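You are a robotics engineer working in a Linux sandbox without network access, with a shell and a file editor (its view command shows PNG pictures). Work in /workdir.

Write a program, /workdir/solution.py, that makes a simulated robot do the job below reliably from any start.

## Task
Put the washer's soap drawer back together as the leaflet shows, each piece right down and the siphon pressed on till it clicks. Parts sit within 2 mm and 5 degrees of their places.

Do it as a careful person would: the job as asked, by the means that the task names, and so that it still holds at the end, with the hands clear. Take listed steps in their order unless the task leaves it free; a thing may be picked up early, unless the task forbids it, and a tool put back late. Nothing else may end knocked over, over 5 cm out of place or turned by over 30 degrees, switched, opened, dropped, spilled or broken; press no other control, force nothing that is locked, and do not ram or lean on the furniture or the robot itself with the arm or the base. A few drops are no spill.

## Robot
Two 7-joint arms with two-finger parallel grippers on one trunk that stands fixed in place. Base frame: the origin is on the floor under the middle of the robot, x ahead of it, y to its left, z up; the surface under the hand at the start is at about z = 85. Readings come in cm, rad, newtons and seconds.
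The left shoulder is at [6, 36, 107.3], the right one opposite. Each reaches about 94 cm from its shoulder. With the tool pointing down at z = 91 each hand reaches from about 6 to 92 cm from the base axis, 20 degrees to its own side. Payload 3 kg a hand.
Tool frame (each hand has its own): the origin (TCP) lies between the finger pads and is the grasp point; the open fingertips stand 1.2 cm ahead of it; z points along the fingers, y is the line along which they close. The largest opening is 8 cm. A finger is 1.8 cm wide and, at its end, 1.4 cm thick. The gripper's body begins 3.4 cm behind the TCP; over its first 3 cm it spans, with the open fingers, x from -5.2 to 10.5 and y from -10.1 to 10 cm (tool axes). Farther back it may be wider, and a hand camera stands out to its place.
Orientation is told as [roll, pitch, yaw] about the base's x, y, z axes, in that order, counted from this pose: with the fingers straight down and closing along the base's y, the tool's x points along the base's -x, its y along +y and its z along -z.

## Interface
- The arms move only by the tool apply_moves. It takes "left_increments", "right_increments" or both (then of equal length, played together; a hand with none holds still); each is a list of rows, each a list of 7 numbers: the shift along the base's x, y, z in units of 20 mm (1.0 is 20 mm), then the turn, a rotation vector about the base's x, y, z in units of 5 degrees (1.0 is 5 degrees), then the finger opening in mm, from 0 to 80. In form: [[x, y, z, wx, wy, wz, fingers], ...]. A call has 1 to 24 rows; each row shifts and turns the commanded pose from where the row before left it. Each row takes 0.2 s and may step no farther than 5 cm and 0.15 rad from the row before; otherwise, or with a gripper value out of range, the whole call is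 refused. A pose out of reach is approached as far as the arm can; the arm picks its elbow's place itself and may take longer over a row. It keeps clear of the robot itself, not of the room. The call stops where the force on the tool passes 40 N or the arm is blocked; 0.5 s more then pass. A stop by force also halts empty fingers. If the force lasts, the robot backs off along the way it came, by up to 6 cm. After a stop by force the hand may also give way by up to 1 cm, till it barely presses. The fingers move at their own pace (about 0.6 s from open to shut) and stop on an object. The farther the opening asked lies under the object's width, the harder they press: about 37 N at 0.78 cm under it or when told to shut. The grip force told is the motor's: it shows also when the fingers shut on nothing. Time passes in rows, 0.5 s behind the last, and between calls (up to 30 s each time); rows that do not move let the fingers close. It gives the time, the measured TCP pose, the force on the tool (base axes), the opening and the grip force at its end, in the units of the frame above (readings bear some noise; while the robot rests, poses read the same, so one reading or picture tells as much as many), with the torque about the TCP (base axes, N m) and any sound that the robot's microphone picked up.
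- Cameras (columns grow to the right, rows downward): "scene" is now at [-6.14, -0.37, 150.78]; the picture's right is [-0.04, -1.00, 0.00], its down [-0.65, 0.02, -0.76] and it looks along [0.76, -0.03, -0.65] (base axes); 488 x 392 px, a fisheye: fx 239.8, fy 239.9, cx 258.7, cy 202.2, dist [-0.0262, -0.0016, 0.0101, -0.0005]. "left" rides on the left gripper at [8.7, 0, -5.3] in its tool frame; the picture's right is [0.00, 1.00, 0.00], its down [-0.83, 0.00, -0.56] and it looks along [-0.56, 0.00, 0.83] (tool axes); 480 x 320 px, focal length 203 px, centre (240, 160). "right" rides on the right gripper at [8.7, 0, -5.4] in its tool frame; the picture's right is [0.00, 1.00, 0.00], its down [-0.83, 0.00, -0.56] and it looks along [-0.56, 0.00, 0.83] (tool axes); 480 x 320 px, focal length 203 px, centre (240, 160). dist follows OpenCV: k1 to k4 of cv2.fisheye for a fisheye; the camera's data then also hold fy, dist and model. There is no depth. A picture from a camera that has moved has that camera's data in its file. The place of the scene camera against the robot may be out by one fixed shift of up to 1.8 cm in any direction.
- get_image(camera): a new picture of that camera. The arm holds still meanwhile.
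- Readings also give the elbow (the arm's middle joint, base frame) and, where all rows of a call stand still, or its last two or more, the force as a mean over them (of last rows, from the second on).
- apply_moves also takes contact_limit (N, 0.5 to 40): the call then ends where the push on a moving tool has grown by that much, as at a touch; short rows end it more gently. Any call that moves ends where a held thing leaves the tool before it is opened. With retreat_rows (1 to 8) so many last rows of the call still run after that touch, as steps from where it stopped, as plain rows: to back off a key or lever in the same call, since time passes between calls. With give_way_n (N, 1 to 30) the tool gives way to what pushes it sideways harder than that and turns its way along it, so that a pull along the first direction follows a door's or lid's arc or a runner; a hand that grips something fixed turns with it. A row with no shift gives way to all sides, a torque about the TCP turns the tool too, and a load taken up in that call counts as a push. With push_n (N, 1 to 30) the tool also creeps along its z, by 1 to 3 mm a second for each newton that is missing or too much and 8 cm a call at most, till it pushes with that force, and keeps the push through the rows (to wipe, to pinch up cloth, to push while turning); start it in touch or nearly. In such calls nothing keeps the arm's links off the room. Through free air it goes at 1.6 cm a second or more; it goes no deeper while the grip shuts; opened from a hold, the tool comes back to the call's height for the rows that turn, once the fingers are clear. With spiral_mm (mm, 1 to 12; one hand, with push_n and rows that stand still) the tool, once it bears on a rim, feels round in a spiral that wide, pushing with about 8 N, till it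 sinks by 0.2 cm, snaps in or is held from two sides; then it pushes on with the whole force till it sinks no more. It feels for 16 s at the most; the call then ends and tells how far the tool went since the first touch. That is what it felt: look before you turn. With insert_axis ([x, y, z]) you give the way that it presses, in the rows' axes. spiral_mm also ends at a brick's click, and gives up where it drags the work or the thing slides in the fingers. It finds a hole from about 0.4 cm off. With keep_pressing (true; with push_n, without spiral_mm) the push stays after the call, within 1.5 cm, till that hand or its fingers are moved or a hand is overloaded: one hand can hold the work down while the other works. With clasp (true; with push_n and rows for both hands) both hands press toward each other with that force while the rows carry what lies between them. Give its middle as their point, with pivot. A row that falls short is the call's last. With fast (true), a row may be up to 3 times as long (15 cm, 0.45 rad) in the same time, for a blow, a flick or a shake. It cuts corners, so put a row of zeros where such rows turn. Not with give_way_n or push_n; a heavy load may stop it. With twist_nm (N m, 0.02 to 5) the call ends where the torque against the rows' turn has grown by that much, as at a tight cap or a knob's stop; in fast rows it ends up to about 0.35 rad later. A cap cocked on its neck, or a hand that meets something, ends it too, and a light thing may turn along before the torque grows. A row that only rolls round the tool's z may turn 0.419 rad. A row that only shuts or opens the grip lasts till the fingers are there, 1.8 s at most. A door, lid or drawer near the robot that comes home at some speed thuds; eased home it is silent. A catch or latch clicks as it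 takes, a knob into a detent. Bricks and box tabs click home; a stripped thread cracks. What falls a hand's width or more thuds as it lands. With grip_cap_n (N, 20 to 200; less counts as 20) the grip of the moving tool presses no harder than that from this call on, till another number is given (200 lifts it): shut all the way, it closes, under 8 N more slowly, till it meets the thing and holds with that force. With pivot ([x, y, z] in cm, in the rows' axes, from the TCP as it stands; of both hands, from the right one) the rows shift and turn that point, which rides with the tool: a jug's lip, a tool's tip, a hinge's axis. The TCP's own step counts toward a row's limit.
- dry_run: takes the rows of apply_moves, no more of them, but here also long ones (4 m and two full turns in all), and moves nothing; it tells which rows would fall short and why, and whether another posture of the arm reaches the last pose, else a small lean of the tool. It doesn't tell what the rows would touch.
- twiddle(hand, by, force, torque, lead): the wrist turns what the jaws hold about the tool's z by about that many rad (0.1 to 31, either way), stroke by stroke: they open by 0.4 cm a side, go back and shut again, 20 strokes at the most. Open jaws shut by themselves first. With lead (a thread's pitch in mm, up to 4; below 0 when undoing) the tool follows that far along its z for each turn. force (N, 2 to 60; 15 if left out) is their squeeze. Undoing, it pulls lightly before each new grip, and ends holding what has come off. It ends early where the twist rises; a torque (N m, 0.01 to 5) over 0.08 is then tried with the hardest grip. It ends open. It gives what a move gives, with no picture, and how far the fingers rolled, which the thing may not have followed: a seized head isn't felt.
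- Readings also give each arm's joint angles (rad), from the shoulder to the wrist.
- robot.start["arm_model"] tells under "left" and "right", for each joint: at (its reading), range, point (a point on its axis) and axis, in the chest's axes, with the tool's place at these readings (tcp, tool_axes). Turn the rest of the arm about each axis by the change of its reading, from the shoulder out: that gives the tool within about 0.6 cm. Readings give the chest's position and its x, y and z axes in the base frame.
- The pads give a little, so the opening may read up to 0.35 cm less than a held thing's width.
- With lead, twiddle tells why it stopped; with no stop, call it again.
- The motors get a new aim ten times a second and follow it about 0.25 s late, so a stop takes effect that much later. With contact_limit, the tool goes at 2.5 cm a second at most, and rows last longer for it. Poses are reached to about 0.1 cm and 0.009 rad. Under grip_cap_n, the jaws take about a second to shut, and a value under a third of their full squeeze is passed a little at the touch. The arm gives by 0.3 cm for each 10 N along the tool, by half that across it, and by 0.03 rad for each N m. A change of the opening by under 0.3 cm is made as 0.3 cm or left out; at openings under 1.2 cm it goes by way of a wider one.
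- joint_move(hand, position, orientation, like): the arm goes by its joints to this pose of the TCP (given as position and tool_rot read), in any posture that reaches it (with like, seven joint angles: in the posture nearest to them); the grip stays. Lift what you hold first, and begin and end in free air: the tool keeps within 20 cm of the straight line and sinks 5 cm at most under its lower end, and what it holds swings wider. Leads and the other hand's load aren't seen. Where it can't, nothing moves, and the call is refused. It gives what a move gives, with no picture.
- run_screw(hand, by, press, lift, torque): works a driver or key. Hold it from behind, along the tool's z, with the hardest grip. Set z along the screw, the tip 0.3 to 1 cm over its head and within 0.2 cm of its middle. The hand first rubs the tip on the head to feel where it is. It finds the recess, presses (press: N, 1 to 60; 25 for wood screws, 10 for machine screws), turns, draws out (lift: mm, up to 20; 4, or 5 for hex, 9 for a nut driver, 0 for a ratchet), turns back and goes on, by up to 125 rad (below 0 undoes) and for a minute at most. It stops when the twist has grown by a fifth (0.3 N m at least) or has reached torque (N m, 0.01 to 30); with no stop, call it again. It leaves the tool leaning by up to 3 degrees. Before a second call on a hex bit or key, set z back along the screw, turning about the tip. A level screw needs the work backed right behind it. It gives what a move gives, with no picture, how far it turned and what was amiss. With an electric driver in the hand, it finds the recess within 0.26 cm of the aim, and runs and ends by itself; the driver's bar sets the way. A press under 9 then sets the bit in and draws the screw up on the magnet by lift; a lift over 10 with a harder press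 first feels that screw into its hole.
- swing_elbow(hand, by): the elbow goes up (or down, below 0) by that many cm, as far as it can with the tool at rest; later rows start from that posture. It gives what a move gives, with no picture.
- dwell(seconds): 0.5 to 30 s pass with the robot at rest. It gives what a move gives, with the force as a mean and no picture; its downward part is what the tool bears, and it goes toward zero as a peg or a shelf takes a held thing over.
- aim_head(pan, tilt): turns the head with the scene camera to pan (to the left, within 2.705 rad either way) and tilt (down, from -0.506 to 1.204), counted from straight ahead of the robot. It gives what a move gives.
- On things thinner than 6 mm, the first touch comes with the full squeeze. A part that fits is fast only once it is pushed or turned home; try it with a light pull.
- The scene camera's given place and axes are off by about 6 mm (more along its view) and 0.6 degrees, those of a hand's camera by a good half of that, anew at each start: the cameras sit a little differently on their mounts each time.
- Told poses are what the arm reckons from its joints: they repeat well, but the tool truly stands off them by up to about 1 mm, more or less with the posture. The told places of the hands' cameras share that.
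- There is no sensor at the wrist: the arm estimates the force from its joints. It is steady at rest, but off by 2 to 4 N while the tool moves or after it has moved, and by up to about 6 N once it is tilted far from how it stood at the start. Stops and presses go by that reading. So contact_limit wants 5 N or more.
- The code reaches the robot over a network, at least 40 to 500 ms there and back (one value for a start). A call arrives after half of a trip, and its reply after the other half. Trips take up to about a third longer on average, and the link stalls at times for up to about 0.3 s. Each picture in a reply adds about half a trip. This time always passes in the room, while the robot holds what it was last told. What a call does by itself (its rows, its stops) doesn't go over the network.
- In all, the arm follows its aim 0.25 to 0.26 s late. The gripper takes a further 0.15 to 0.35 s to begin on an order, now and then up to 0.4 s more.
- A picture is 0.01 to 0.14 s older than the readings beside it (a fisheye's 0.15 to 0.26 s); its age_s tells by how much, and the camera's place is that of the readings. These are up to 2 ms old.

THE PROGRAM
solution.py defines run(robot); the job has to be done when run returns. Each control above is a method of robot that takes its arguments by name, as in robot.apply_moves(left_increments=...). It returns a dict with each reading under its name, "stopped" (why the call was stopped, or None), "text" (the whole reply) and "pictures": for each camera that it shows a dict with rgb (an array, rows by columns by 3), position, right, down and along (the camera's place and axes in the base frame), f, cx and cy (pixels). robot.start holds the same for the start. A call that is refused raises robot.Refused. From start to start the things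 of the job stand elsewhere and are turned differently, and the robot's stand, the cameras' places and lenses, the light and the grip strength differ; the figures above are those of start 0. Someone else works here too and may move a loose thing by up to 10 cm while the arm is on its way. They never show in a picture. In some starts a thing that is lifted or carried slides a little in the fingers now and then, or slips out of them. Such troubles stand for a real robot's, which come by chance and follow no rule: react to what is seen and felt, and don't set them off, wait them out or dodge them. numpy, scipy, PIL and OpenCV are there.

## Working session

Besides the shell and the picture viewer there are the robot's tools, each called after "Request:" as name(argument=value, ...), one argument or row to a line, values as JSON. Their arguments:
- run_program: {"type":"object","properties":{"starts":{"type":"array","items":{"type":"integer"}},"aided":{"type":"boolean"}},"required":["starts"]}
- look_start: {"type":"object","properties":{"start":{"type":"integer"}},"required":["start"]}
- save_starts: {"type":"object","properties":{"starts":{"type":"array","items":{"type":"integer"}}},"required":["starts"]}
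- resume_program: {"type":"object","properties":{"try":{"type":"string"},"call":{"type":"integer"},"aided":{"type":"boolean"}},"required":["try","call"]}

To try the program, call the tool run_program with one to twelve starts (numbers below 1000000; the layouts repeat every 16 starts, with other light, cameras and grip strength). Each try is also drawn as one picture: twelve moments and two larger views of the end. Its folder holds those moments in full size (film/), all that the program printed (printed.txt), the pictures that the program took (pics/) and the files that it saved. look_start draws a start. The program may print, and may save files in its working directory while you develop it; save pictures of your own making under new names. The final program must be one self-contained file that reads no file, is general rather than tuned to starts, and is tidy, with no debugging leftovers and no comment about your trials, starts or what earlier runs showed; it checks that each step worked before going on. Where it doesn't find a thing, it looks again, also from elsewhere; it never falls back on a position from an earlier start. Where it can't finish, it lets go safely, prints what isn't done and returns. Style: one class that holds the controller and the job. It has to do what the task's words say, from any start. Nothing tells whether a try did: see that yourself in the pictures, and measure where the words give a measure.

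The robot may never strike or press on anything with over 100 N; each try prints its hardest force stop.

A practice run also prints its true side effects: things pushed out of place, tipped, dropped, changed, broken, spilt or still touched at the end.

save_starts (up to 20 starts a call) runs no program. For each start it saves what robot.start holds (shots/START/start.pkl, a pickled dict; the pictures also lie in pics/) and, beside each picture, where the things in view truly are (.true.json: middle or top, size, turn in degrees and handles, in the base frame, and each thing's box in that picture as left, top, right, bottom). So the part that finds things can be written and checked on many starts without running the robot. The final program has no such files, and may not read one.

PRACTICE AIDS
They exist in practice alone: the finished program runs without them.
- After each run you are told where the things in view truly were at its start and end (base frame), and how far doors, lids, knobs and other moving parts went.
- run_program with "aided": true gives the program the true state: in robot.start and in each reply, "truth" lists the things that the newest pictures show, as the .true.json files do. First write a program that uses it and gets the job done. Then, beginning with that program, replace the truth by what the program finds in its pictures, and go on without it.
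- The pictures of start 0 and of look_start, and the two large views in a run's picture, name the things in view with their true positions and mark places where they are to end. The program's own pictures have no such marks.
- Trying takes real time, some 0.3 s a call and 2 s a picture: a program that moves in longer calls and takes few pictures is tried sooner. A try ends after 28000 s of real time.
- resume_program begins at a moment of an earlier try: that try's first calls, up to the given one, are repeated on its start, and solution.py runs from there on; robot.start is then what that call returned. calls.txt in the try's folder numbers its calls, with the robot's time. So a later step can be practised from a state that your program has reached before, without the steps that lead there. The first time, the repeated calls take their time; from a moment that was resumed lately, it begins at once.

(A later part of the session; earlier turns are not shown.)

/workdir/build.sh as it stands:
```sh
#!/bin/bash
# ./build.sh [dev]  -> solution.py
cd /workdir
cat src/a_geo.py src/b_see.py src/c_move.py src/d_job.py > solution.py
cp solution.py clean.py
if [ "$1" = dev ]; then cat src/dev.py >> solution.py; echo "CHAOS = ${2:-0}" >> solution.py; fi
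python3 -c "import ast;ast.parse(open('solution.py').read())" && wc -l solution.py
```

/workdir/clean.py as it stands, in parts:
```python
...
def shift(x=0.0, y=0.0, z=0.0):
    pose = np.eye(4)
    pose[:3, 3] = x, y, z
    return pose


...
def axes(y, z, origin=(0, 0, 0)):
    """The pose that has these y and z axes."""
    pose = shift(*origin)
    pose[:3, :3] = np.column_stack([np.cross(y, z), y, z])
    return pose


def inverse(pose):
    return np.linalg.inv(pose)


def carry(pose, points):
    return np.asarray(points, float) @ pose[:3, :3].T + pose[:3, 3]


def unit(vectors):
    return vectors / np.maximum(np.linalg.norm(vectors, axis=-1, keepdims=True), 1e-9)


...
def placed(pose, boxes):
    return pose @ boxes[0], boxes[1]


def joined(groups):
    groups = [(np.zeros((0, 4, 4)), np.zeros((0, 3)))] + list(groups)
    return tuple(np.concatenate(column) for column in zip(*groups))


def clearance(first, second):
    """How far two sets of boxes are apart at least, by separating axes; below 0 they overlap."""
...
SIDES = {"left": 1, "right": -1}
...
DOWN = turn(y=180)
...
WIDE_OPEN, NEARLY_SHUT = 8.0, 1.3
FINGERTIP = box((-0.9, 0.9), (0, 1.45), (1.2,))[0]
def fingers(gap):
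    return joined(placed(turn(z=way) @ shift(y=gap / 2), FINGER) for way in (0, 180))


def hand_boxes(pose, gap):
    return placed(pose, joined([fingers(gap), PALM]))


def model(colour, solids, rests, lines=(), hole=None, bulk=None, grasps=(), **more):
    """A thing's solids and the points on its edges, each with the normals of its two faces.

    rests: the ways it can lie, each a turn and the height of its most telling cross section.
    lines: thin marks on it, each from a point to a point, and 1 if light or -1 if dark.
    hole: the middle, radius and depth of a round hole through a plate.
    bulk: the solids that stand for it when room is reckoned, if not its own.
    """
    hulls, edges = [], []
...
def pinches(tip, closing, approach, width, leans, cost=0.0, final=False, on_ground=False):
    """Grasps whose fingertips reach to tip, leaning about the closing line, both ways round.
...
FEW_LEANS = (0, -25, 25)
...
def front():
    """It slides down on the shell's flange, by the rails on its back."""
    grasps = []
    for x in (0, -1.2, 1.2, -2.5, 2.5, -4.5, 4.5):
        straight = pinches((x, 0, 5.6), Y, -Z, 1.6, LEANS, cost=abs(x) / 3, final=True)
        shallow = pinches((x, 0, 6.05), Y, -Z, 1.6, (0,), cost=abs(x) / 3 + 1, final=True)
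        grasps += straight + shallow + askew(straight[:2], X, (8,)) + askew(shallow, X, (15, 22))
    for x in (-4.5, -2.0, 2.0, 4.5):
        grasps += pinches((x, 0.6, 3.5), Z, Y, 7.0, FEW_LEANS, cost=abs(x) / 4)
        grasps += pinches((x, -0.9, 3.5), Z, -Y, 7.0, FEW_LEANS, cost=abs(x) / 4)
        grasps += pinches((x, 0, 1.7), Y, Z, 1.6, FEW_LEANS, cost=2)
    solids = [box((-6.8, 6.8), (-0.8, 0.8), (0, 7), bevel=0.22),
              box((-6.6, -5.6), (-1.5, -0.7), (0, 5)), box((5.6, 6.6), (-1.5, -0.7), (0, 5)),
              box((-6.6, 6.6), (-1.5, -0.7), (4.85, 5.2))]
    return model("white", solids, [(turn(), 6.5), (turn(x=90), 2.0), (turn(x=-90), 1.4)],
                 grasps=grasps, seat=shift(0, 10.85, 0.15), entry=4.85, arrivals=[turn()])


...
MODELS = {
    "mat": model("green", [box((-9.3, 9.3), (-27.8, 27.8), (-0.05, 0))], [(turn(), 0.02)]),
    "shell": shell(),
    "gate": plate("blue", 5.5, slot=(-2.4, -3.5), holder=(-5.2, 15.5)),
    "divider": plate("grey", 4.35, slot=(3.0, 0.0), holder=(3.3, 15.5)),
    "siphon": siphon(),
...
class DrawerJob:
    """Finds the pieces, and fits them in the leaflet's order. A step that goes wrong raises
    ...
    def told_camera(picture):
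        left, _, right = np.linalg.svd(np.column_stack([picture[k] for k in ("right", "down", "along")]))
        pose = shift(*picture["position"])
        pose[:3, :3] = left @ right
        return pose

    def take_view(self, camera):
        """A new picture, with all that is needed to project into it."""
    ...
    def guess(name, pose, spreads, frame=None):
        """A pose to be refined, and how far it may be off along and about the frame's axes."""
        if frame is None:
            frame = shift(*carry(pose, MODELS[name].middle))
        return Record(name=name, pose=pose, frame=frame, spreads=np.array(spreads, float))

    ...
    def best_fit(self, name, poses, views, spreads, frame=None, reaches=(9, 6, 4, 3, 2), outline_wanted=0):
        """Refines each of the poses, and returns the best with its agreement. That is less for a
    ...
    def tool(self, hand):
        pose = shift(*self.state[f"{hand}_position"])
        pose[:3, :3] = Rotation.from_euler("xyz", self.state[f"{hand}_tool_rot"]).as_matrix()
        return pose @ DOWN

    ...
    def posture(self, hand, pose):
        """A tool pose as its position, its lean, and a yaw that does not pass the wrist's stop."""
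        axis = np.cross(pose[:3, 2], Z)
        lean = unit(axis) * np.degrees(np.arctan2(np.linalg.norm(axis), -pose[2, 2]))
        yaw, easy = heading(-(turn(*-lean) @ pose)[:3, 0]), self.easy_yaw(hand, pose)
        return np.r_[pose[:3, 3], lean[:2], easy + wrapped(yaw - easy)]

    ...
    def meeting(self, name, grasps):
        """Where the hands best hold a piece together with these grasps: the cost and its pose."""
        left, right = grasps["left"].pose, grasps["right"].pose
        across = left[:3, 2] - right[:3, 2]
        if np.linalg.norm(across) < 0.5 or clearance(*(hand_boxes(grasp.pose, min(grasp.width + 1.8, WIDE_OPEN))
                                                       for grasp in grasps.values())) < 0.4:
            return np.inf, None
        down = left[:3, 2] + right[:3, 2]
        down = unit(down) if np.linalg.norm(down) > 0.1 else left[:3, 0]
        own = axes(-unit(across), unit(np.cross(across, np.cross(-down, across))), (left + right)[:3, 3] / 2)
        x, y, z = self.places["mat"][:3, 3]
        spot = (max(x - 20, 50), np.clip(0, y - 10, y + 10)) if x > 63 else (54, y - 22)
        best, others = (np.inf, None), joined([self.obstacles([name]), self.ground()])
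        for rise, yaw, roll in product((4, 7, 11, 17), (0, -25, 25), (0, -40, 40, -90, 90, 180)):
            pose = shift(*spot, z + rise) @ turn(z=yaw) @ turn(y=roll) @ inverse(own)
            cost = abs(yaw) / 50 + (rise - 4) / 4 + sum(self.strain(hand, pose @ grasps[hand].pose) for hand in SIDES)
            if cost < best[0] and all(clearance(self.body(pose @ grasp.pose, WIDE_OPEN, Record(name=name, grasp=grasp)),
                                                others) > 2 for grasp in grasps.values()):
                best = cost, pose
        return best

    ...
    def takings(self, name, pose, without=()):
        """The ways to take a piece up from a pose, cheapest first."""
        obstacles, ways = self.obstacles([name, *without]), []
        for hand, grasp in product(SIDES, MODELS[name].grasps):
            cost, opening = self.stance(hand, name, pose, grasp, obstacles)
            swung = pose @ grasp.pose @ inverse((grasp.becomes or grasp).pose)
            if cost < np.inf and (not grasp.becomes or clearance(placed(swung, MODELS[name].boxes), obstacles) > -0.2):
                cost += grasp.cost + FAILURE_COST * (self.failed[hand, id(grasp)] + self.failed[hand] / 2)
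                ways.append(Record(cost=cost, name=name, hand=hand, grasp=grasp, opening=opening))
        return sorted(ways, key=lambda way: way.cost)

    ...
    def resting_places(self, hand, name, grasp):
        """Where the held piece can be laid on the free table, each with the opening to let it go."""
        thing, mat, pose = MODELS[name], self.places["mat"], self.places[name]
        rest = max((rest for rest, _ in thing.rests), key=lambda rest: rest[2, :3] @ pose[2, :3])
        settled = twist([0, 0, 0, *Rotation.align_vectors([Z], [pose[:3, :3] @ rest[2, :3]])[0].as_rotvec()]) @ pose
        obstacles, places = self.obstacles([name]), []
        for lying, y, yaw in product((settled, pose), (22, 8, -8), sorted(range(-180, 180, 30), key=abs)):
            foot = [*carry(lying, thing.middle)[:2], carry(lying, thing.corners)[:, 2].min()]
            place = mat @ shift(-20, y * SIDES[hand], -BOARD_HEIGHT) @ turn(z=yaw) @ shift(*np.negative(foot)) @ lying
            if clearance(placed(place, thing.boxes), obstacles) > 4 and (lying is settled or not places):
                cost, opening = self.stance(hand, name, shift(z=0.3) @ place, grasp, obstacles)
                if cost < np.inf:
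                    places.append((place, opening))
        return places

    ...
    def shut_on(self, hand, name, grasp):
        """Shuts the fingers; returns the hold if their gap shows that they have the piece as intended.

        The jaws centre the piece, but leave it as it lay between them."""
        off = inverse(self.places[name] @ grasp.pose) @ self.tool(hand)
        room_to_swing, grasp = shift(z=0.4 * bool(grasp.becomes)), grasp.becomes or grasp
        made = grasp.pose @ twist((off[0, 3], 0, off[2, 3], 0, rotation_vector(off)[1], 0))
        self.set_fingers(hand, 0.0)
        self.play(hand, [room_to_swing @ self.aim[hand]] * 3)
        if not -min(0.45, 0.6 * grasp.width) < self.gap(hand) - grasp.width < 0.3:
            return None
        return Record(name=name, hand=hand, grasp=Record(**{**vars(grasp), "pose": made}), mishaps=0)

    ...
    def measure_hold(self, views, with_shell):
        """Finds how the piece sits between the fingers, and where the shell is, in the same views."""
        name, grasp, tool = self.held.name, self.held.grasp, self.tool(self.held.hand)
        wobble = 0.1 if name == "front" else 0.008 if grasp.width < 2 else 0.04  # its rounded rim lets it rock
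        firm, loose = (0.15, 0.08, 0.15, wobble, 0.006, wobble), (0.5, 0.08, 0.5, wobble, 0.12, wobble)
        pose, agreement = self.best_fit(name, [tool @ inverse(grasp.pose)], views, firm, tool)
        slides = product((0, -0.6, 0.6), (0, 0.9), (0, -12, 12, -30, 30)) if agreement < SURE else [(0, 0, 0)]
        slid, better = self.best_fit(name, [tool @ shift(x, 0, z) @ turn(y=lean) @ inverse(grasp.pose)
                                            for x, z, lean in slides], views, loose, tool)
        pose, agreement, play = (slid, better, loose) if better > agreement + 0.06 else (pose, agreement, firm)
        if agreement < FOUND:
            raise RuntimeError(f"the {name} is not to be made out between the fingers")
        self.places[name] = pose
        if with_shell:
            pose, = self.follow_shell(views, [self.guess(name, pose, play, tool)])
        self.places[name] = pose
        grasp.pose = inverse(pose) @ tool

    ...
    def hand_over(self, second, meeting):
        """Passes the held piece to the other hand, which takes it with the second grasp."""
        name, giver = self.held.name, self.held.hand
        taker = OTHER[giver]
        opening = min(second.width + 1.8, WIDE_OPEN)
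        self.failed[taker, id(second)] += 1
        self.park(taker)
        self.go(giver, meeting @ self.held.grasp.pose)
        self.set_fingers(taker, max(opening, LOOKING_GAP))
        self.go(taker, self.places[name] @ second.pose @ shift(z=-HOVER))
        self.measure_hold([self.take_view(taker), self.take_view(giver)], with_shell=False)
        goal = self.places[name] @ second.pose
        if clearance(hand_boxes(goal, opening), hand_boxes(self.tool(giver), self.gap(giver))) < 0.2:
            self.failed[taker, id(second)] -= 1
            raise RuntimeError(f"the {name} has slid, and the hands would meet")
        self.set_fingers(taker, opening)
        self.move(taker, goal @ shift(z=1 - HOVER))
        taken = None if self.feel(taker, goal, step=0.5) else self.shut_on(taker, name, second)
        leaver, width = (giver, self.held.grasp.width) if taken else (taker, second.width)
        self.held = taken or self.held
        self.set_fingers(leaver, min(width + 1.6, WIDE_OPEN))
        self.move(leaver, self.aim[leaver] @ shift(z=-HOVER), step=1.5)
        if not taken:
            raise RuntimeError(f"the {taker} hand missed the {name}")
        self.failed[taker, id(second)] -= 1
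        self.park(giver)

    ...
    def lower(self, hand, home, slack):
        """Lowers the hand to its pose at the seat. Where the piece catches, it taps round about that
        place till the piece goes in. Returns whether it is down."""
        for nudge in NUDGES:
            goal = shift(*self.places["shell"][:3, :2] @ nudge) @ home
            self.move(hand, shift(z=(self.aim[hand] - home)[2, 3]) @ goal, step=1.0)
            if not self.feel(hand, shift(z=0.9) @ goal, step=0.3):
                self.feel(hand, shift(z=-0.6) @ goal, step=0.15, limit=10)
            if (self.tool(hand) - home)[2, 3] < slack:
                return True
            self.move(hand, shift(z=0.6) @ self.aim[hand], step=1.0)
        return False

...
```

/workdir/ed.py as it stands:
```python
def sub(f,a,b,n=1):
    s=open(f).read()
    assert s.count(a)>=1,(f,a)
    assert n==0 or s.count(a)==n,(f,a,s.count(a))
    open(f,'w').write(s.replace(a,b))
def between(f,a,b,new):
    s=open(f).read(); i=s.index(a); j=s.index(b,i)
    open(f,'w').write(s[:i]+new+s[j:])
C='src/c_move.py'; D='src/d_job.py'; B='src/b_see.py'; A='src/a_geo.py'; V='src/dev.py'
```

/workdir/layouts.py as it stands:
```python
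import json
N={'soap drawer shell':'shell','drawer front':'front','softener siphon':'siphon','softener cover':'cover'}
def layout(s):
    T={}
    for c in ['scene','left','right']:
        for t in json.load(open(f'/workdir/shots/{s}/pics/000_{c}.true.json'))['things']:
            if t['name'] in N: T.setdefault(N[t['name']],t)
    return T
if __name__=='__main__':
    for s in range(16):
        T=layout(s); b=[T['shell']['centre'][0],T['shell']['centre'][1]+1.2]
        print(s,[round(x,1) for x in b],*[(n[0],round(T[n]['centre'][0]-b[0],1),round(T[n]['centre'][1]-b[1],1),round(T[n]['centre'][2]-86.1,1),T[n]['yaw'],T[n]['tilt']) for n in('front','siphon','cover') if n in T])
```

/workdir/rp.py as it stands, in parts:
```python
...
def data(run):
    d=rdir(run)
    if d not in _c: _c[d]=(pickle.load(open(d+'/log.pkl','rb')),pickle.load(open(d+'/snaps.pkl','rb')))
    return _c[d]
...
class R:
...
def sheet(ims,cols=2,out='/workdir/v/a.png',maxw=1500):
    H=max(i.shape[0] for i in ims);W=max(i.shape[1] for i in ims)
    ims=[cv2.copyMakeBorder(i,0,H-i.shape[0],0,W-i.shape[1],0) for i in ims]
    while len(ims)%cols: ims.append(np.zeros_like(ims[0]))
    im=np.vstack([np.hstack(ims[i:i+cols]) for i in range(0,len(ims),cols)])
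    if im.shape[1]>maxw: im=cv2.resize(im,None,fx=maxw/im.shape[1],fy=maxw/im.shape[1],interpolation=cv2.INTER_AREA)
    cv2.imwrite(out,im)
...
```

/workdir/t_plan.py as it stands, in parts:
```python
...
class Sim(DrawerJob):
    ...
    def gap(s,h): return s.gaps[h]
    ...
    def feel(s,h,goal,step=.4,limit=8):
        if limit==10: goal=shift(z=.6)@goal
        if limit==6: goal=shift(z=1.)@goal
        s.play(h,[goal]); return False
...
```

```bash
cd /workdir && cat > off.py <<'E'
"""views from the pictures of a clean run: j,views=load('021_start777772',['361_left','362_right'],gaps)"""
from rp import *
import json
def pic(d,f):
    p=json.load(open(f'runs/{d}/pics/{f}.json')); p['rgb']=cv2.imread(f'runs/{d}/pics/{f}.png')[...,::-1].copy()
    if 'f' not in p: print(p.keys())
    return p
def load(d,fs,gaps):
    st=dict(data((22,110))[0][0][2]); st['pictures']={h:pic(d,'000_'+h) for h in SIDES}
    r=R(); r.start=data((22,110))[0][0][2]; j=DrawerJob(r)
    tools={h:j.tool(h) for h in SIDES}
    for f in fs:
        h=f.split('_')[1]; tools[h]=j.told_camera(pic(d,f))@inverse(j.lens[h])
    j.tool=lambda h:tools[h]; j.gap=lambda h:gaps[h]
    views=[]
    for f in fs:
        h=f.split('_')[1]; r.p=pic(d,f); v=j.take_view(h); v.n=f; views.append(v)
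    return j,views
E
python3 - <<'E'
from off import *
for fs in (['361_left','362_right'],['380_left','381_right'],['392_left','393_right']):
    j,vs=load('021_start777772',fs,dict(left=4,right=1.76))
    tr,tl=j.tool('right'),j.tool('left')
    j.held=True
    cands=[tr@inverse(g.pose) for g in MODELS['siphon'].grasps if not g.becomes and g.width<2][::1]
    pose,ag=j.best_fit('siphon',cands[:90],vs,(0.5,0.2,0.5,.04,.12,.04),tr)
    print(fs,'%.2f'%ag,'right in piece',(inverse(pose)@tr)[:3,3],(inverse(pose)@tr)[:3,2],'left goal in piece',(inverse(pose)@tl@shift(z=6.5))[:3,3],(inverse(pose)@tl)[:3,2],j.posture('right',tr),j.posture('left',tl))
    for op in (3.2,1.4): print('  clear',op,[round(clearance(hand_boxes(tl@shift(z=6.5),op),hand_boxes(tr,g)),2) for g in (1.76,3.6)])
E
```

```text
['361_left', '362_right'] 0.50 right in piece [-1.22  0.02  2.77] [ 0.95 -0.13 -0.27] left goal in piece [-1.15  0.02  6.83] [-0.02  0.03 -1.  ] [ 49.44  -1.24  91.29  33.98 -15.67  65.23] [  52.03    4.68   99.63  -34.37   15.73 -114.63]
  clear 3.2 [np.float64(1.32), np.float64(1.32)]
  clear 1.4 [np.float64(1.32), np.float64(1.32)]
['380_left', '381_right'] 0.48 right in piece [-1.31 -0.33  2.66] [ 0.96  0.13 -0.23] left goal in piece [1.33 0.04 6.88] [ 0.1   0.03 -0.99] [ 48.88  -2.27  92.23  32.08 -14.94  64.69] [  52.45    5.53   98.91  -32.26   15.24 -114.95]
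  clear 3.2 [np.float64(1.66), np.float64(1.66)]
  clear 1.4 [np.float64(1.66), np.float64(1.66)]
['392_left', '393_right'] 0.52 right in piece [-1.26 -0.16  2.69] [ 0.98  0.   -0.22] left goal in piece [-0.29 -0.21  6.77] [-0.35  0.01 -0.94] [ 49.32  -1.35  91.33  44.06 -20.41  64.25] [  52.56    5.66   98.71  -44.56   20.52 -115.45]
  clear 3.2 [np.float64(1.95), np.float64(1.93)]
  clear 1.4 [np.float64(1.95), np.float64(1.95)]
```

```bash
cd /workdir && cat t14.py; python3 t14.py 11 | cut -c1-160; python3 - <<'E'
from rp import *
ims=[]
for f in ('194_left','195_right','216_right','251_left','252_right','275_right'):
    im=cv2.imread(f'runs/021_start112/pics/{f}.png'); cv2.putText(im,f,(4,14),0,.5,(0,255,255),1); ims.append(im)
sheet(ims,3,maxw=1600)
E
```

```text
"""real slips: path length / time since grasp, where it was and where it landed (shell frame)"""
import glob,re,sys
from rp import *
for d in sorted(glob.glob('runs/*_start*')):
    run=tuple(map(int,re.findall(r'\d+',d)))
    if run[0]<int(sys.argv[1]) or not glob.glob(d+'/snaps.pkl'): continue
    try: log,snaps=data(run)
    except Exception: continue
    for n,(name,k,o) in enumerate(log):
        if name=='apply_moves' and 'left the tool' in o['text']:
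            h='left' if 'left_increments' in k else 'right'
            m=n; L=0; p=np.array(o[h+'_position'])
            while m>0:
                m-=1; nm,kk,oo=log[m]
                if h+'_position' not in oo: continue
                q=np.array(oo[h+'_position']); L+=np.linalg.norm(p-q); p=q
                if nm=='apply_moves' and h+'_increments' in kk and kk[h+'_increments'][0][6]>0: break
            pn=max([x for x in snaps if x<n],default=None)
            if pn is None: continue
            st=pickle.loads(snaps[pn]); sh=np.array([*st[1]['places']['shell'][:2,3],86.1])
            txt=open(d+'/dev.txt').read()
            ev=[x for x in re.findall(r'#(\d+) t=\d+ (PICK|HANDOVER|INSERT|ASIDE|UNTWIST|CHAOS) ?(\w*)',txt) if int(x[0])<n]
            piece=[x[2] for x in ev if x[1]=='PICK'][-1] if any(x[1]=='PICK' for x in ev) else '?'
            if ev and ev[-1][1]=='CHAOS': continue
            t=next((t for kq in range(n+1,min(n+60,len(log))) for t in (log[kq][2].get('truth') or []) if NAMES.get(t['name'])==piece and log[kq][0]=='get_image'),None)
            print(run,n,piece,ev[-1][1][:3],f"L{L:.0f} t{o['time']-oo['time']:.0f}",(np.array(o[h+'_position'])-sh).round(0),'->',t and ((np.array(t['centre'])-sh).round(0),t['tilt']))
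(11, 12) 64 front PIC L6 t4 [-0. 14. 12.] -> (array([-0., 14.,  4.]), 0)
(11, 2) 317 cover HAN L131 t256 [-20.  -6.  12.] -> (array([-28., -10.,   0.]), 143)
(12, 12) 65 front PIC L7 t4 [-0. 14. 14.] -> (array([-1., 15.,  4.]), 18)
(12, 12) 250 siphon HAN L41 t20 [-20.   4.  10.] -> (array([-25.,   9.,  -0.]), 90)
(12, 12) 377 front INS L21 t8 [-11.  17.  15.] -> (array([-16.,  20.,   3.]), 5)
(12, 2) 145 siphon HAN L18 t8 [ -1. -10.  10.] -> (array([ 4., -7.,  4.]), 157)
(14, 10) 63 gate PIC L9 t5 [-5. 17. 15.] -> (array([-5., 17.,  3.]), 7)
(14, 10) 92 front ASI L23 t8 [-16.  22.  15.] -> (array([-22.,  23.,   0.]), 90)
(14, 10) 347 front INS L28 t21 [-9. 18. 15.] -> (array([-13.,  21.,   1.]), 92)
(14, 5) 128 siphon HAN L27 t13 [-15.  -8.  11.] -> (array([-12., -18.,  -0.]), 90)
(14, 5) 242 front PIC L7 t5 [-6. 24. 14.] -> (array([-5., 28.,  1.]), 90)
(14, 6) 252 siphon HAN L38 t6 [-22. -40.  20.] -> (array([-21.,   6.,  -0.]), 90)
(14, 6) 312 siphon INS L85 t49 [-12.  -3.  15.] -> (array([-12., -10.,   0.]), 80)
(14, 8) 280 cover ASI L25 t9 [-17. -19.   5.] -> (array([-16., -21.,   0.]), 0)
(15, 10) 108 front PIC L6 t4 [-3. 21. 12.] -> (array([-3., 22.,  4.]), 0)
(15, 10) 169 divider INS L16 t7 [ 3.  9. 14.] -> (array([ 2., 11.,  3.]), 12)
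(15, 8) 227 cover PIC L8 t4 [ -7. -15.  10.] -> (array([ -8., -17.,   1.]), 0)
(16, 10) 111 gate HAN L0 t2 [-16.  -7.  13.] -> (array([-16.,  -2.,  -1.]), 90)
(16, 10) 275 siphon HAN L16 t8 [ -3. -20.  10.] -> (array([ -6., -43.,  -0.]), 90)
(16, 10) 378 siphon HAN L26 t10 [-16.  -8.  10.] -> (array([-17., -11.,  -0.]), 93)
(16, 10) 527 front HAN L23 t13 [-19.  12.  12.] -> (array([-22.,   7.,   0.]), 90)
(16, 33) 76 gate INS L23 t8 [-9.  6. 15.] -> (array([-11.,   7.,  -0.]), 93)
(16, 33) 227 divider INS L20 t7 [ 3.  5. 15.] -> (array([ 7., 15.,  1.]), 90)
(16, 39) 142 divider ASI L48 t59 [-11.   0.  15.] -> (array([-32.,  -0.,   1.]), 90)
(17, 12) 330 cover INS L22 t11 [ -1. -16.  15.] -> (array([  0., -18.,   1.]), 0)
(17, 2) 159 siphon HAN L35 t11 [-20. -15.  10.] -> (array([-22., -22.,  -0.]), 90)
(17, 2) 307 front PIC L2 t5 [ 2. 25.  9.] -> (array([ 2., 24.,  4.]), 0)
(17, 2) 337 front INS L11 t10 [-0. 18. 14.] -> (array([-0., 23.,  1.]), 90)
(17, 2) 367 front HAN L14 t10 [-12.  23.   5.] -> (array([-11.,  23.,   1.]), 90)
(17, 2) 426 front INS L62 t32 [-14.  34.  18.] -> (array([-15.,  41.,   0.]), 90)
(17, 33) 149 divider INS L7 t6 [ 3. 17. 13.] -> (array([-1., 19.,  3.]), 24)
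(17, 33) 191 front ASI L16 t8 [-13.  24.   9.] -> (array([-7., 24.,  4.]), 0)
(17, 35) 194 siphon HAN L35 t24 [-19.  -5.  10.] -> (array([-21.,  -6.,  -0.]), 90)
(17, 35) 256 siphon INS L13 t22 [-16.  -3.  12.] -> (array([-17.,  -3.,  -0.]), 90)
(17, 35) 319 siphon INS L27 t26 [ -8. -13.  14.] -> (array([-35.,   5.,  -0.]), 90)
(17, 35) 407 siphon UNT L10 t22 [-21.  -6.   8.] -> (array([-21.,  -4.,  -0.]), 93)
(17, 39) 220 siphon INS L62 t42 [-19.  26.  18.] -> (array([-24.,  27.,  -0.]), 90)
(17, 5) 172 divider INS L7 t7 [ 3. 17. 13.] -> (array([ 3., 17.,  3.]), 2)
(19, 12) 75 gate HAN L15 t11 [-19.  14.   6.] -> (array([-16.,  12.,  -1.]), 90)
(19, 12) 174 front ASI L11 t7 [-7. 14. 11.] -> (array([-6., 14.,  2.]), 72)
(19, 12) 288 siphon INS L4 t20 [-15.   7.  12.] -> (array([-13.,   8.,  -0.]), 93)
(19, 33) 133 gate HAN L4 t8 [-12.  20.   4.] -> (array([-11.,  20.,  -0.]), 101)
(19, 33) 164 gate HAN L8 t10 [-12.  16.   5.] -> (array([-13.,  17.,  -0.]), 99)
(19, 33) 466 siphon HAN L3 t6 [ -1. -26.   5.] -> (array([  0., -26.,   1.]), 90)
(19, 33) 608 cover UNT L15 t8 [-23.  -8.   7.] -> (array([-21., -13.,   0.]), 0)
(19, 39) 161 siphon HAN L49 t18 [-20.  -1.   9.] -> (array([-17.,   4.,  -0.]), 90)
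(19, 39) 276 cover INS L29 t13 [-11. -12.  15.] -> (array([-10., -15.,   1.]), 13)
(19, 39) 347 front PIC L2 t5 [-7. 24.  9.] -> (array([-7., 24.,  4.]), 0)
(19, 6) 300 siphon HAN L40 t6 [-20.  -2.  11.] -> (array([-20.,   4.,  -0.]), 90)
(19, 6) 471 front INS L28 t54 [-0. 11. 13.] -> (array([-0., 14.,  2.]), 74)
(22, 112) 113 divider INS L14 t8 [ 3. 10. 13.] -> (array([ 3., 11.,  3.]), 33)
(22, 901232) 153 siphon PIC L2 t5 [ -3. -22.   4.] -> (array([ -3., -20.,   1.]), 90)
(22, 901232) 319 cover UNT L95 t113 [ -5. -15.  18.] -> (array([ -2., -12.,   4.]), 50)
(22, 901232) 411 front INS L10 t11 [-4. 22. 14.] -> (array([-4., 22.,  4.]), 8)
(22, 901232) 449 front INS L18 t24 [ 0. 11. 13.] -> (array([ 0., 10.,  4.]), 1)
```

View /workdir/v/a.png

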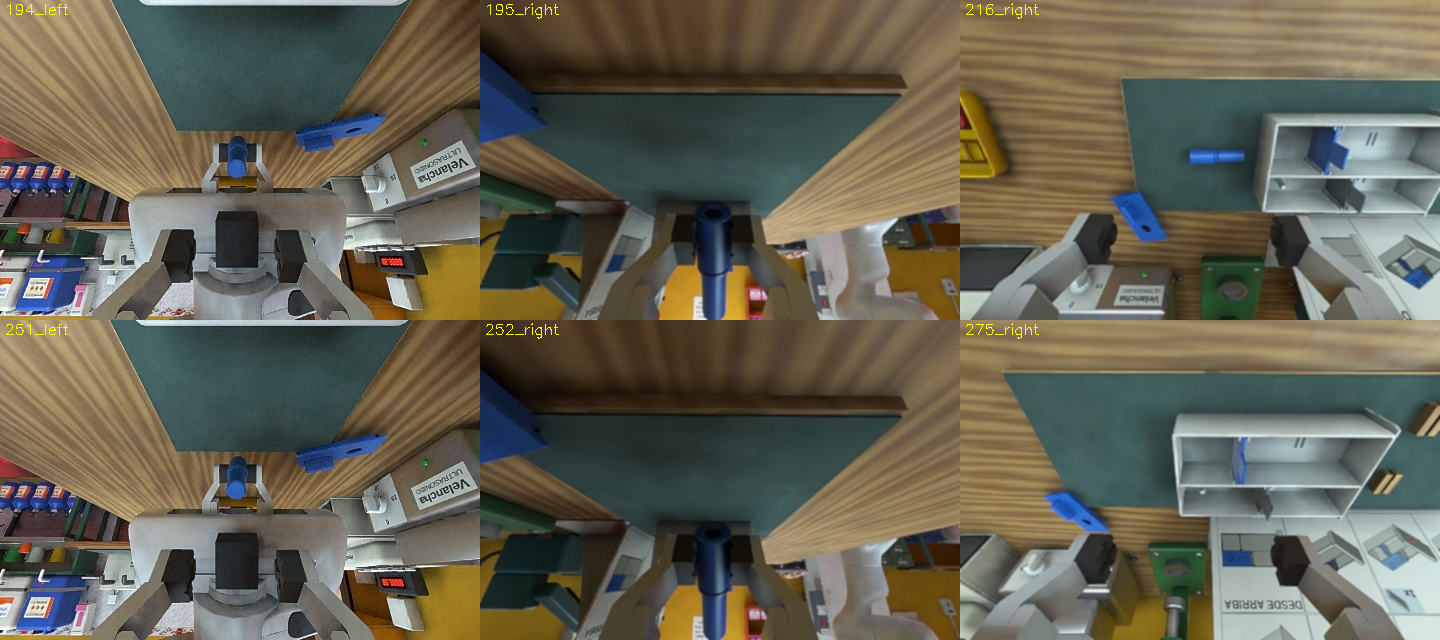

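```bash
cd /workdir && python3 - <<'E'
from rp import *
ims=[]
for f in ('279_right','282_right','287_right','327_right','330_right','334_right'):
    im=cv2.imread(f'runs/021_start112/pics/{f}.png'); cv2.putText(im,f,(4,14),0,.5,(0,255,255),1); ims.append(im)
sheet(ims,3,maxw=1600)
E
```

```text
(no output)
```

View /workdir/v/a.png

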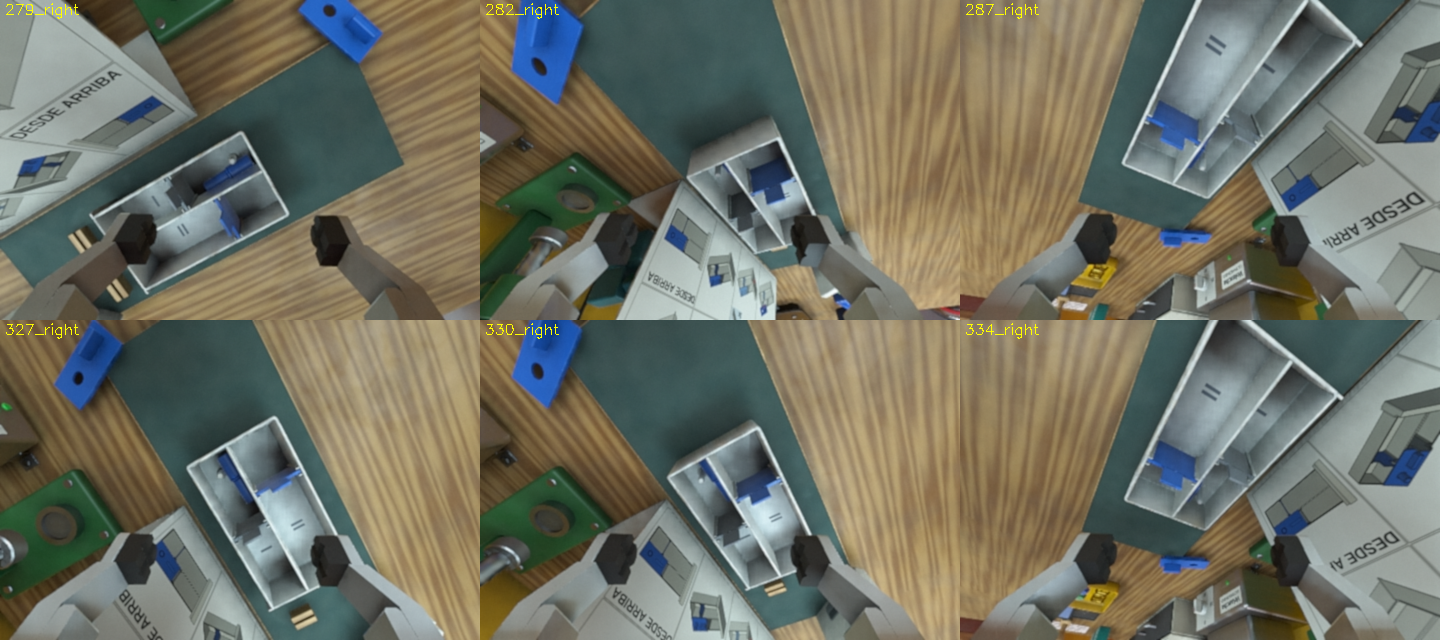

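```bash
cd /workdir
cat > t17.py <<'E'
"""gap minus width after each pick"""
import glob,re,sys,collections
from rp import *
out=collections.defaultdict(list)
for d in sorted(glob.glob('runs/*_start*')):
    run=tuple(map(int,re.findall(r'\d+',d)))
    if run[0]<int(sys.argv[1]) or not glob.glob(d+'/snaps.pkl'): continue
    try: log,snaps=data(run)
    except Exception: continue
    for m in re.finditer(r'#(\d+) t=\d+ PICK (\w+) (\w+) cost \S+ open \S+ w (\S+)',open(d+'/dev.txt').read()):
        n,name,h,w=int(m[1]),m[2],m[3],float(m[4])
        for k in range(n+1,min(n+22,len(log)-2)):
            inc=log[k][1].get(h+'_increments')
            if inc and inc[0][6]==0:
                out[name,round(w,1)].append((log[k+1][2].get(h+'_finger_gap'),log[k+2][2].get(h+'_finger_gap'))); break
for k,v in sorted(out.items()):
    a=np.array([x for x in v if None not in x]); print(k,len(a),'shut',np.percentile(a[:,0],[0,10,50,90,100]),'lifted',np.percentile(a[:,1],[0,50,100]))
E
python3 t17.py 14; cat t_fall.py | head -60
```

```text
('cover', 0.8) 56 shut [0.7  0.71 0.73 0.74 0.75] lifted [0.   0.73 0.75]
('cover', 3.3) 1 shut [3.3 3.3 3.3 3.3 3.3] lifted [3.3 3.3 3.3]
('cover', 5.1) 3 shut [5.02 5.02 5.02 5.04 5.05] lifted [5.02 5.02 5.05]
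('divider', 0.3) 54 shut [0.21 0.22 0.24 0.26 0.27] lifted [0.21 0.24 0.27]
('divider', 1.0) 1 shut [0.59 0.59 0.59 0.59 0.59] lifted [0.51 0.51 0.51]
('divider', 1.9) 2 shut [0.44 0.5  0.76 1.01 1.07] lifted [0.17 1.82 3.48]
('divider', 4.3) 8 shut [4.27 4.27 4.28 4.29 4.29] lifted [4.27 4.28 4.29]
('divider', 6.1) 1 shut [0. 0. 0. 0. 0.] lifted [7.64 7.64 7.64]
('front', 1.6) 55 shut [1.53 1.54 1.55 1.57 2.21] lifted [0.   1.55 3.22]
('front', 1.9) 1 shut [1.55 1.55 1.55 1.55 1.55] lifted [1.55 1.55 1.55]
('front', 2.5) 16 shut [1.55 1.63 2.91 2.92 2.92] lifted [1.55 4.   4.11]
('front', 2.9) 7 shut [3.   3.   3.   3.03 3.03] lifted [4.51 4.51 4.51]
('front', 7.0) 12 shut [6.93 6.93 6.95 6.96 6.96] lifted [6.93 6.95 6.96]
('gate', 0.3) 60 shut [0.19 0.22 0.23 0.26 0.27] lifted [0.   0.23 0.27]
('gate', 5.5) 13 shut [0.   3.33 5.05 5.38 5.4 ] lifted [5.37 6.35 7.15]
('gate', 6.6) 2 shut [6.48 6.48 6.48 6.48 6.48] lifted [6.48 6.48 6.48]
('gate', 7.4) 3 shut [0.   1.08 5.38 5.58 5.63] lifted [5.38 5.63 7.98]
('siphon', 1.4) 2 shut [1.31 1.31 1.32 1.33 1.33] lifted [1.31 1.32 1.33]
('siphon', 1.8) 51 shut [0.   1.6  1.65 1.68 1.7 ] lifted [0.   1.65 3.39]
('siphon', 2.3) 4 shut [1.58 1.59 1.62 1.65 1.66] lifted [1.58 1.62 1.66]
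('siphon', 3.1) 5 shut [1.66 1.67 1.69 1.7  1.7 ] lifted [1.66 1.69 1.7 ]
('siphon', 3.8) 1 shut [1.3 1.3 1.3 1.3 1.3] lifted [1.3 1.3 1.3]
('siphon', 4.3) 5 shut [1.62 1.62 1.68 2.81 3.55] lifted [1.62 1.68 5.96]
('siphon', 6.8) 2 shut [6.69 6.69 6.71 6.73 6.73] lifted [6.69 6.71 6.73]
"""planner-only: one piece lies where it might have fallen. python3 t_fall.py a b"""
from t_plan import *
LINES={'gate':[(-5.2,15.5),(-10,12),(-10,-4)],'divider':[(3.3,15.5),(3.3,10)],'siphon':[(3,-22),(-20,0),(-10,-8),(3,-15)],
       'cover':[(0,-24),(3,-15),(-9,-8)],'front':[(0,24),(0,12),(-12,15)]}
def case(n):
    r=np.random.default_rng(n); name=ORDER[n%5]; W=world(int(r.integers(16))); mat=W['mat']
    done=list(ORDER[:n%5])
    for p in done: W[p]=W['shell']@MODELS[p].seat
    oth=joined([placed(W[o],MODELS[o].boxes) for o in W if o not in('mat',name)]+[placed(mat,q) for q in(LEAFLET,HOLDERS,KEEP_OUT)])
    while True:
        L=np.array(LINES[name],float); k=r.integers(len(L)-1); xy=L[k]+r.random()*(L[k+1]-L[k])+r.normal(0,8 if name=='siphon' else 3.5,2)
        rest=0 if name=='siphon' else r.integers(len(MODELS[name].rests))
        p=settle(name,*(mat[:2,3]+xy),r.uniform(0,360),mat,rest)
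        if clearance(placed(p,MODELS[name].boxes),oth)>.03 and -33<xy[0]<19 and not(xy[0]>10 and xy[1]>-7) and (abs(xy-(0,-1.2))>(5.5,10)).any(): break
    W[name]=p
    return name,W,done,xy,rest
def go(n,cls=Sim):
    name,W,done,xy,rest=case(n)
    j=cls(Bot(n%16)); j.setup(W); j.survey(0); j.done=list(done); out=io.StringIO(); t=time.time()
    with contextlib.redirect_stdout(out):
        try:
            for _ in range(16):
                if name not in j.done: j.attempt(j.advance,name)
        except LookupError as e: print(e)
    return j,name,W,xy,rest,out.getvalue(),time.time()-t
if __name__=='__main__':
    res={}
    for n in range(int(sys.argv[1]),int(sys.argv[2])) if sys.argv[1]!='-' else map(int,sys.argv[2].split(',')):
        j,name,W,xy,rest,txt,t=go(n); ok=name in j.done; res.setdefault(name,[]).append(ok)
        if not ok or len(j.story)>7: print(n,name,W['mat'][0,3],xy,'rest',rest,f'{t:.0f}s','OK' if ok else 'FAIL',' '.join(x.split('(')[0] for x in j.story)[:70],'|',list(dict.fromkeys(txt.replace('Setback: ','').split('\n')))[0][:40],flush=True)
    print({k:f'{sum(v)}/{len(v)}' for k,v in res.items()})
```

```bash
cd /workdir && grep -h -c . /dev/null; for f in runs/01[4-9]_*/dev.txt runs/022*/dev.txt; do awk -v f=${f:5:12} '/PICK/{ if (p) print f,p,"ok"; p=""; if ($0 ~ /front/ && ($0 ~ / w 2\./|| $0 ~ / w 1\.8/)) p=$1" "$10" "substr($11,1,4) } /fingers missed/{ if (p) print f,p,"MISS"; p="" }' $f; done | awk '{print $1,$4,$5}' | sort | uniq -c
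```

```text
0
      1 014_start6/d 2.45 ok
     11 015_start22/ 2.45 MISS
      7 015_start22/ 2.88 MISS
      1 018_start22/ 2.45 ok
      1 019_start6/d 2.45 ok
```

```bash
cd /workdir && cat > p.py <<'E'
from ed import *
# the room a hand needs while its fingers move
sub(A,'''def model(colour,''','''def gripping(pose, width):
    """The boxes of a hand whose fingers open and shut round a thing that wide."""
    return joined([hand_boxes(pose, min(width + 1.8, WIDE_OPEN)), placed(pose, fingers(width))])


def model(colour,''')
sub(D,'''        if np.linalg.norm(across) < 0.5 or clearance(*(hand_boxes(grasp.pose, min(grasp.width + 1.8, WIDE_OPEN))
                                                       for grasp in grasps.values())) < 0.4:
''','''        apart = clearance(*(gripping(grasp.pose, grasp.width) for grasp in grasps.values()))
        if np.linalg.norm(across) < 0.5 or apart < 0.4:
''')
sub(D,'''        if clearance(hand_boxes(goal, opening), hand_boxes(self.tool(giver), self.gap(giver))) < 0.2:''',
'''        if clearance(gripping(goal, second.width), gripping(self.tool(giver), self.held.grasp.width)) < 0.2:''')
sub(D,'''            swung = pose @ grasp.pose @ inverse((grasp.becomes or grasp).pose)
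            if cost < np.inf and (not grasp.becomes or clearance(placed(swung, MODELS[name].boxes), obstacles) > -0.2):
''','''            tool, hold = pose @ grasp.pose, grasp.becomes or grasp
            shut, swung = placed(tool, fingers(hold.width)), placed(tool @ inverse(hold.pose), MODELS[name].boxes)
            if cost < np.inf and clearance(shut, obstacles) > 0 and (hold is grasp or clearance(swung, obstacles) > -0.2):
''')
sub(D,'''self.gap(hand) - grasp.width < 0.3:''','''self.gap(hand) - grasp.width < min(0.3, 0.4 * grasp.width):''')
# the front rocks about its length only
between(D,'''        wobble = 0.1 if name == "front"''','''        slides = product((0, -0.6''','''        frame, rock, swing = tool, *[0.008 if grasp.width < 2 else 0.04] * 2
        if name == "front":  # its rounded rim lets it rock, but only about its length
            frame, rock, swing = axes(tool[:3, 1], unit(np.cross(self.places[name][:3, 0], tool[:3, 1])),
                                      tool[:3, 3]), 0.1, 0.003
        firm, loose = (0.15, 0.08, 0.15, rock, 0.006, swing), (0.5, 0.08, 0.5, rock, 0.12, swing)
        pose, agreement = self.best_fit(name, [tool @ inverse(grasp.pose)], views, firm, frame)
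''')
sub(D,'''for x, z, lean in slides], views, loose, tool)''','''for x, z, lean in slides], views, loose, frame)''')
sub(D,'''[self.guess(name, pose, play, tool)])''','''[self.guess(name, pose, play, frame)])''')
# a stalled arm is not a catch
sub(D,'''            if not self.feel(hand, shift(z=0.9) @ goal, step=0.3):
                self.feel(hand, shift(z=-0.6) @ goal, step=0.15, limit=10)
            if (self.tool(hand) - home)[2, 3] < slack:
                return True
''','''            met = (self.feel(hand, shift(z=0.9) @ goal, step=0.3)
                   or self.feel(hand, shift(z=-0.6) @ goal, step=0.15, limit=10))
            if (self.tool(hand) - home)[2, 3] < slack:
                return True
            if not met:  # the arm itself is at a stop
                break
''')
# laying down
sub(D,'''        thing, mat, pose = MODELS[name], self.places["mat"], self.places[name]
''','''        thing, mat, pose = MODELS[name], self.places["mat"], DOWN @ inverse(grasp.pose)
''')
sub(A,'''        grasps += pinches((x, 0, 1.7), Y, Z, 1.6, FEW_LEANS, cost=2)
''','''        grasps += pinches((x, 0, 1.7), Y, Z, 1.6, FEW_LEANS, cost=2)
        grasps += pinches((0.8 * x, -0.88, 5.02), Z, Y, 0.4, FEW_LEANS, cost=3 + abs(x) / 4)  # by the ledge
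''')
E
PYTHONPATH=. python3 p.py && ./build.sh && sed -n 1,200p t_plan.py | head -90; python3 - <<'E'
from rp import *
for x in (-4.5,0):
  for lean in (0,25):
    g=pinches((0.8*x,-0.88,5.02),Z,Y,0.4,(lean,))[0]
    print(x,lean,g.pose[:3,3],clearance(placed(g.pose,fingers(2.0)),MODELS['front'].boxes),carry(g.pose@shift(y=.2),FINGERTIP))
E
```

```text
1701 solution.py
"""planner-only simulation on true/random layouts: python3 t_plan.py [first last] ; no robot, no vision"""
import sys,pickle,time,numpy as np,io,contextlib
from clean import *
import clean
from layouts import layout
np.set_printoptions(precision=1,suppress=True,linewidth=200)
def settle(name,x,y,yaw,mat,rest=0):
    th=MODELS[name]; r=th.rests[rest][0]
    best=None
    G=placed(mat,GROUND)
    pts=np.vstack([th.corners,th.points])
    for tx,ty in product(range(-20,21,4) if name!='siphon' else range(-20,21,4),(0,)):
        p=shift(x,y,0)@turn(y=tx)@turn(z=yaw)@shift(*-carry(r,th.middle))@r
        q=carry(p,pts); l=carry(inverse(mat),q)
        g=np.where((abs(l[:,0])<9.5)&(abs(l[:,1])<28),0,-1.1)+mat[2,3]
        dz=(g-q[:,2]).max()
        if best is None or dz<best[0]-1e-3 or (abs(dz-best[0])<1e-3 and abs(tx)<best[2]): best=(dz,shift(z=dz)@p,abs(tx))
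    return best[1]
class Bot:
    Refused=ZeroDivisionError
    def __init__(s,n): s.start=pickle.load(open(f'shots/{n}/start.pkl','rb'))
class Sim(DrawerJob):
    def setup(s,world):
        s.world=world; s.state=dict(s.state); s.story=[]; s.poses={h:DrawerJob.tool(s,h) for h in SIDES}; s.gaps={h:8. for h in SIDES}
    def tool(s,h): return s.poses[h] if hasattr(s,'poses') else DrawerJob.tool(s,h)
    def gap(s,h): return s.gaps[h]
    def survey(s,d):
        for n,p in s.world.items(): s.note(n,p)
        for h,side in SIDES.items(): s.poses[h]=s.aim[h]=shift(40,38*side,112)@DOWN
    def play(s,h,poses,**o):
        s.poses[h]=s.aim[h]=poses[-1]; s.state['text']=''
        if s.opening[h]>0: s.gaps[h]=s.opening[h]
        s.check_hold()
        if s.held: s.world[s.held.name]=s.places[s.held.name]
    def feel(s,h,goal,step=.4,limit=8):
        if limit==10: goal=shift(z=.6)@goal
        if limit==6: goal=shift(z=1.)@goal
        s.play(h,[goal]); return False
    def press(s,h): s.clicked=True; return True
    def shut_on(s,h,n,g): s.gaps[h]=(g.becomes or g).width; return super().shut_on(h,n,g)
    def in_reach(s,h,p): return True
    def take_view(s,c): return Record(told=s.tool(c)@s.lens[c])
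    def best_fit(s,n,poses,*a,**k): return poses[0],1.
    def missed(s,*a): return False
    def follow_board(s,*a): pass
    def measure_hold(s,*a,**k): pass
    def inspect(s,n): s.done.append(n); s.reserve=1.0; s.failed.clear()
    def lower(s,h,home,slack): s.move(h,home); return True
    def search(s,n): s.note(n,s.world[n])
    def pick(s,w): s.story.append(f'{w.name[:3]}-{w.hand[0]}({w.grasp.width:.1f},{w.cost:.1f})'); super().pick(w)
    def slide(s,w):
        s.story.append(f'SLIDE-{w.name[:3]}-{w.hand[0]}({w.slide[:2]},{"top" if w.touch.pressed else "side"},{w.touch.width:.0f})'); super().slide(w); s.world[w.name]=shift(*w.slide)@s.world[w.name]
    def hand_over(s,*a): s.story.append('HO'); super().hand_over(*a)
    def lay_aside(s,*a): s.story.append('ASIDE'); super().lay_aside(*a)
    def insert(s,seat,op): s.story.append(f'in{s.seating(s.held.hand,s.held.name,s.held.grasp)[0]:.1f}'+(f't{np.degrees(np.arccos(seat[2,2])):.0f}' if seat[2,2]<.9999 else '')); super().insert(seat,op)
def world(n,rng=None):
    T=layout(n%16); b=np.array(T['shell']['centre'][:2])+[0,1.2]; mat=shift(*b,86.1)
    W={'mat':mat,'shell':mat@shift(y=-1.2),'gate':mat@MODELS['gate'].holder,'divider':mat@MODELS['divider'].holder}
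    box={'front':((-11,6),(12,28)),'siphon':((-10,17),(-30,-9)),'cover':((-10,12),(-30,-15))}
    r=rng or np.random.default_rng(n)
    for k in('front','cover','siphon'):
        for _ in range(500):
            xy=T[k]['centre'][:2] if rng is None else b+[r.uniform(*q) for q in box[k]]
            yaw=T[k]['yaw']+90 if rng is None and k!='siphon' else r.uniform(0,360)
            p=settle(k,*xy,yaw,mat)
            oth=joined([placed(W[o],MODELS[o].boxes) for o in W if o!='mat']+[placed(mat,q) for q in(LEAFLET,HOLDERS,KEEP_OUT)])
            if (rng is None and k!='siphon') or clearance(placed(p,MODELS[k].boxes),oth)>(.3 if rng is None else .8): break
        W[k]=p
    return W
def trial(n,W):
    j=Sim(Bot(n%16)); j.setup(W); t=time.time(); out=io.StringIO()
    desc=' '.join(f"{k[0]}{carry(inverse(W['mat'])@W[k],MODELS[k].middle)[:2]}{heading(W[k][:3,2 if k=='siphon' else 0]):.0f}" for k in('front','siphon','cover'))
    with contextlib.redirect_stdout(out): j.run()
    lines=list(dict.fromkeys(out.getvalue().strip().split('\n')))
    return j,desc,lines,time.time()-t
if __name__=='__main__':
    quiet=len(sys.argv)>3
    for n in (range(int(sys.argv[1]),int(sys.argv[2])) if sys.argv[1]!='-' else map(int,sys.argv[2].split(','))):
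        W=world(n,np.random.default_rng(n) if n>=16 else None)
        j,desc,lines,t=trial(n,W)
        if not quiet or len(lines)>1: print(n,W['mat'][:2,3],desc if len(lines)>1 else '',f'{t:.0f}s',' '.join(x for x in j.story if not x.startswith(('in','gat','div')))[:200],'|',' '.join(lines[:-1]).replace('Setback: ','')[:60], 'OK' if len(j.done)==5 else 'FAIL',flush=True)
-4.5 0 [-3.6  -2.08  5.02] 0.07999999999999996 [[-2.7  -0.88  5.22]
 [-2.7  -0.88  6.67]
 [-4.5  -0.88  5.22]
 [-4.5  -0.88  6.67]]
-4.5 25 [-3.45 -2.35  5.02] 0.0799999999999994 [[-3.14 -0.88  5.22]
 [-3.14 -0.88  6.67]
 [-4.77 -1.64  5.22]
 [-4.77 -1.64  6.67]]
0 0 [ 0.   -2.08  5.02] 0.07999999999999996 [[ 0.9  -0.88  5.22]
 [ 0.9  -0.88  6.67]
 [-0.9  -0.88  5.22]
 [-0.9  -0.88  6.67]]
0 25 [ 0.15 -2.35  5.02] 0.07999999999999985 [[ 0.46 -0.88  5.22]
 [ 0.46 -0.88  6.67]
 [-1.17 -1.64  5.22]
 [-1.17 -1.64  6.67]]
```

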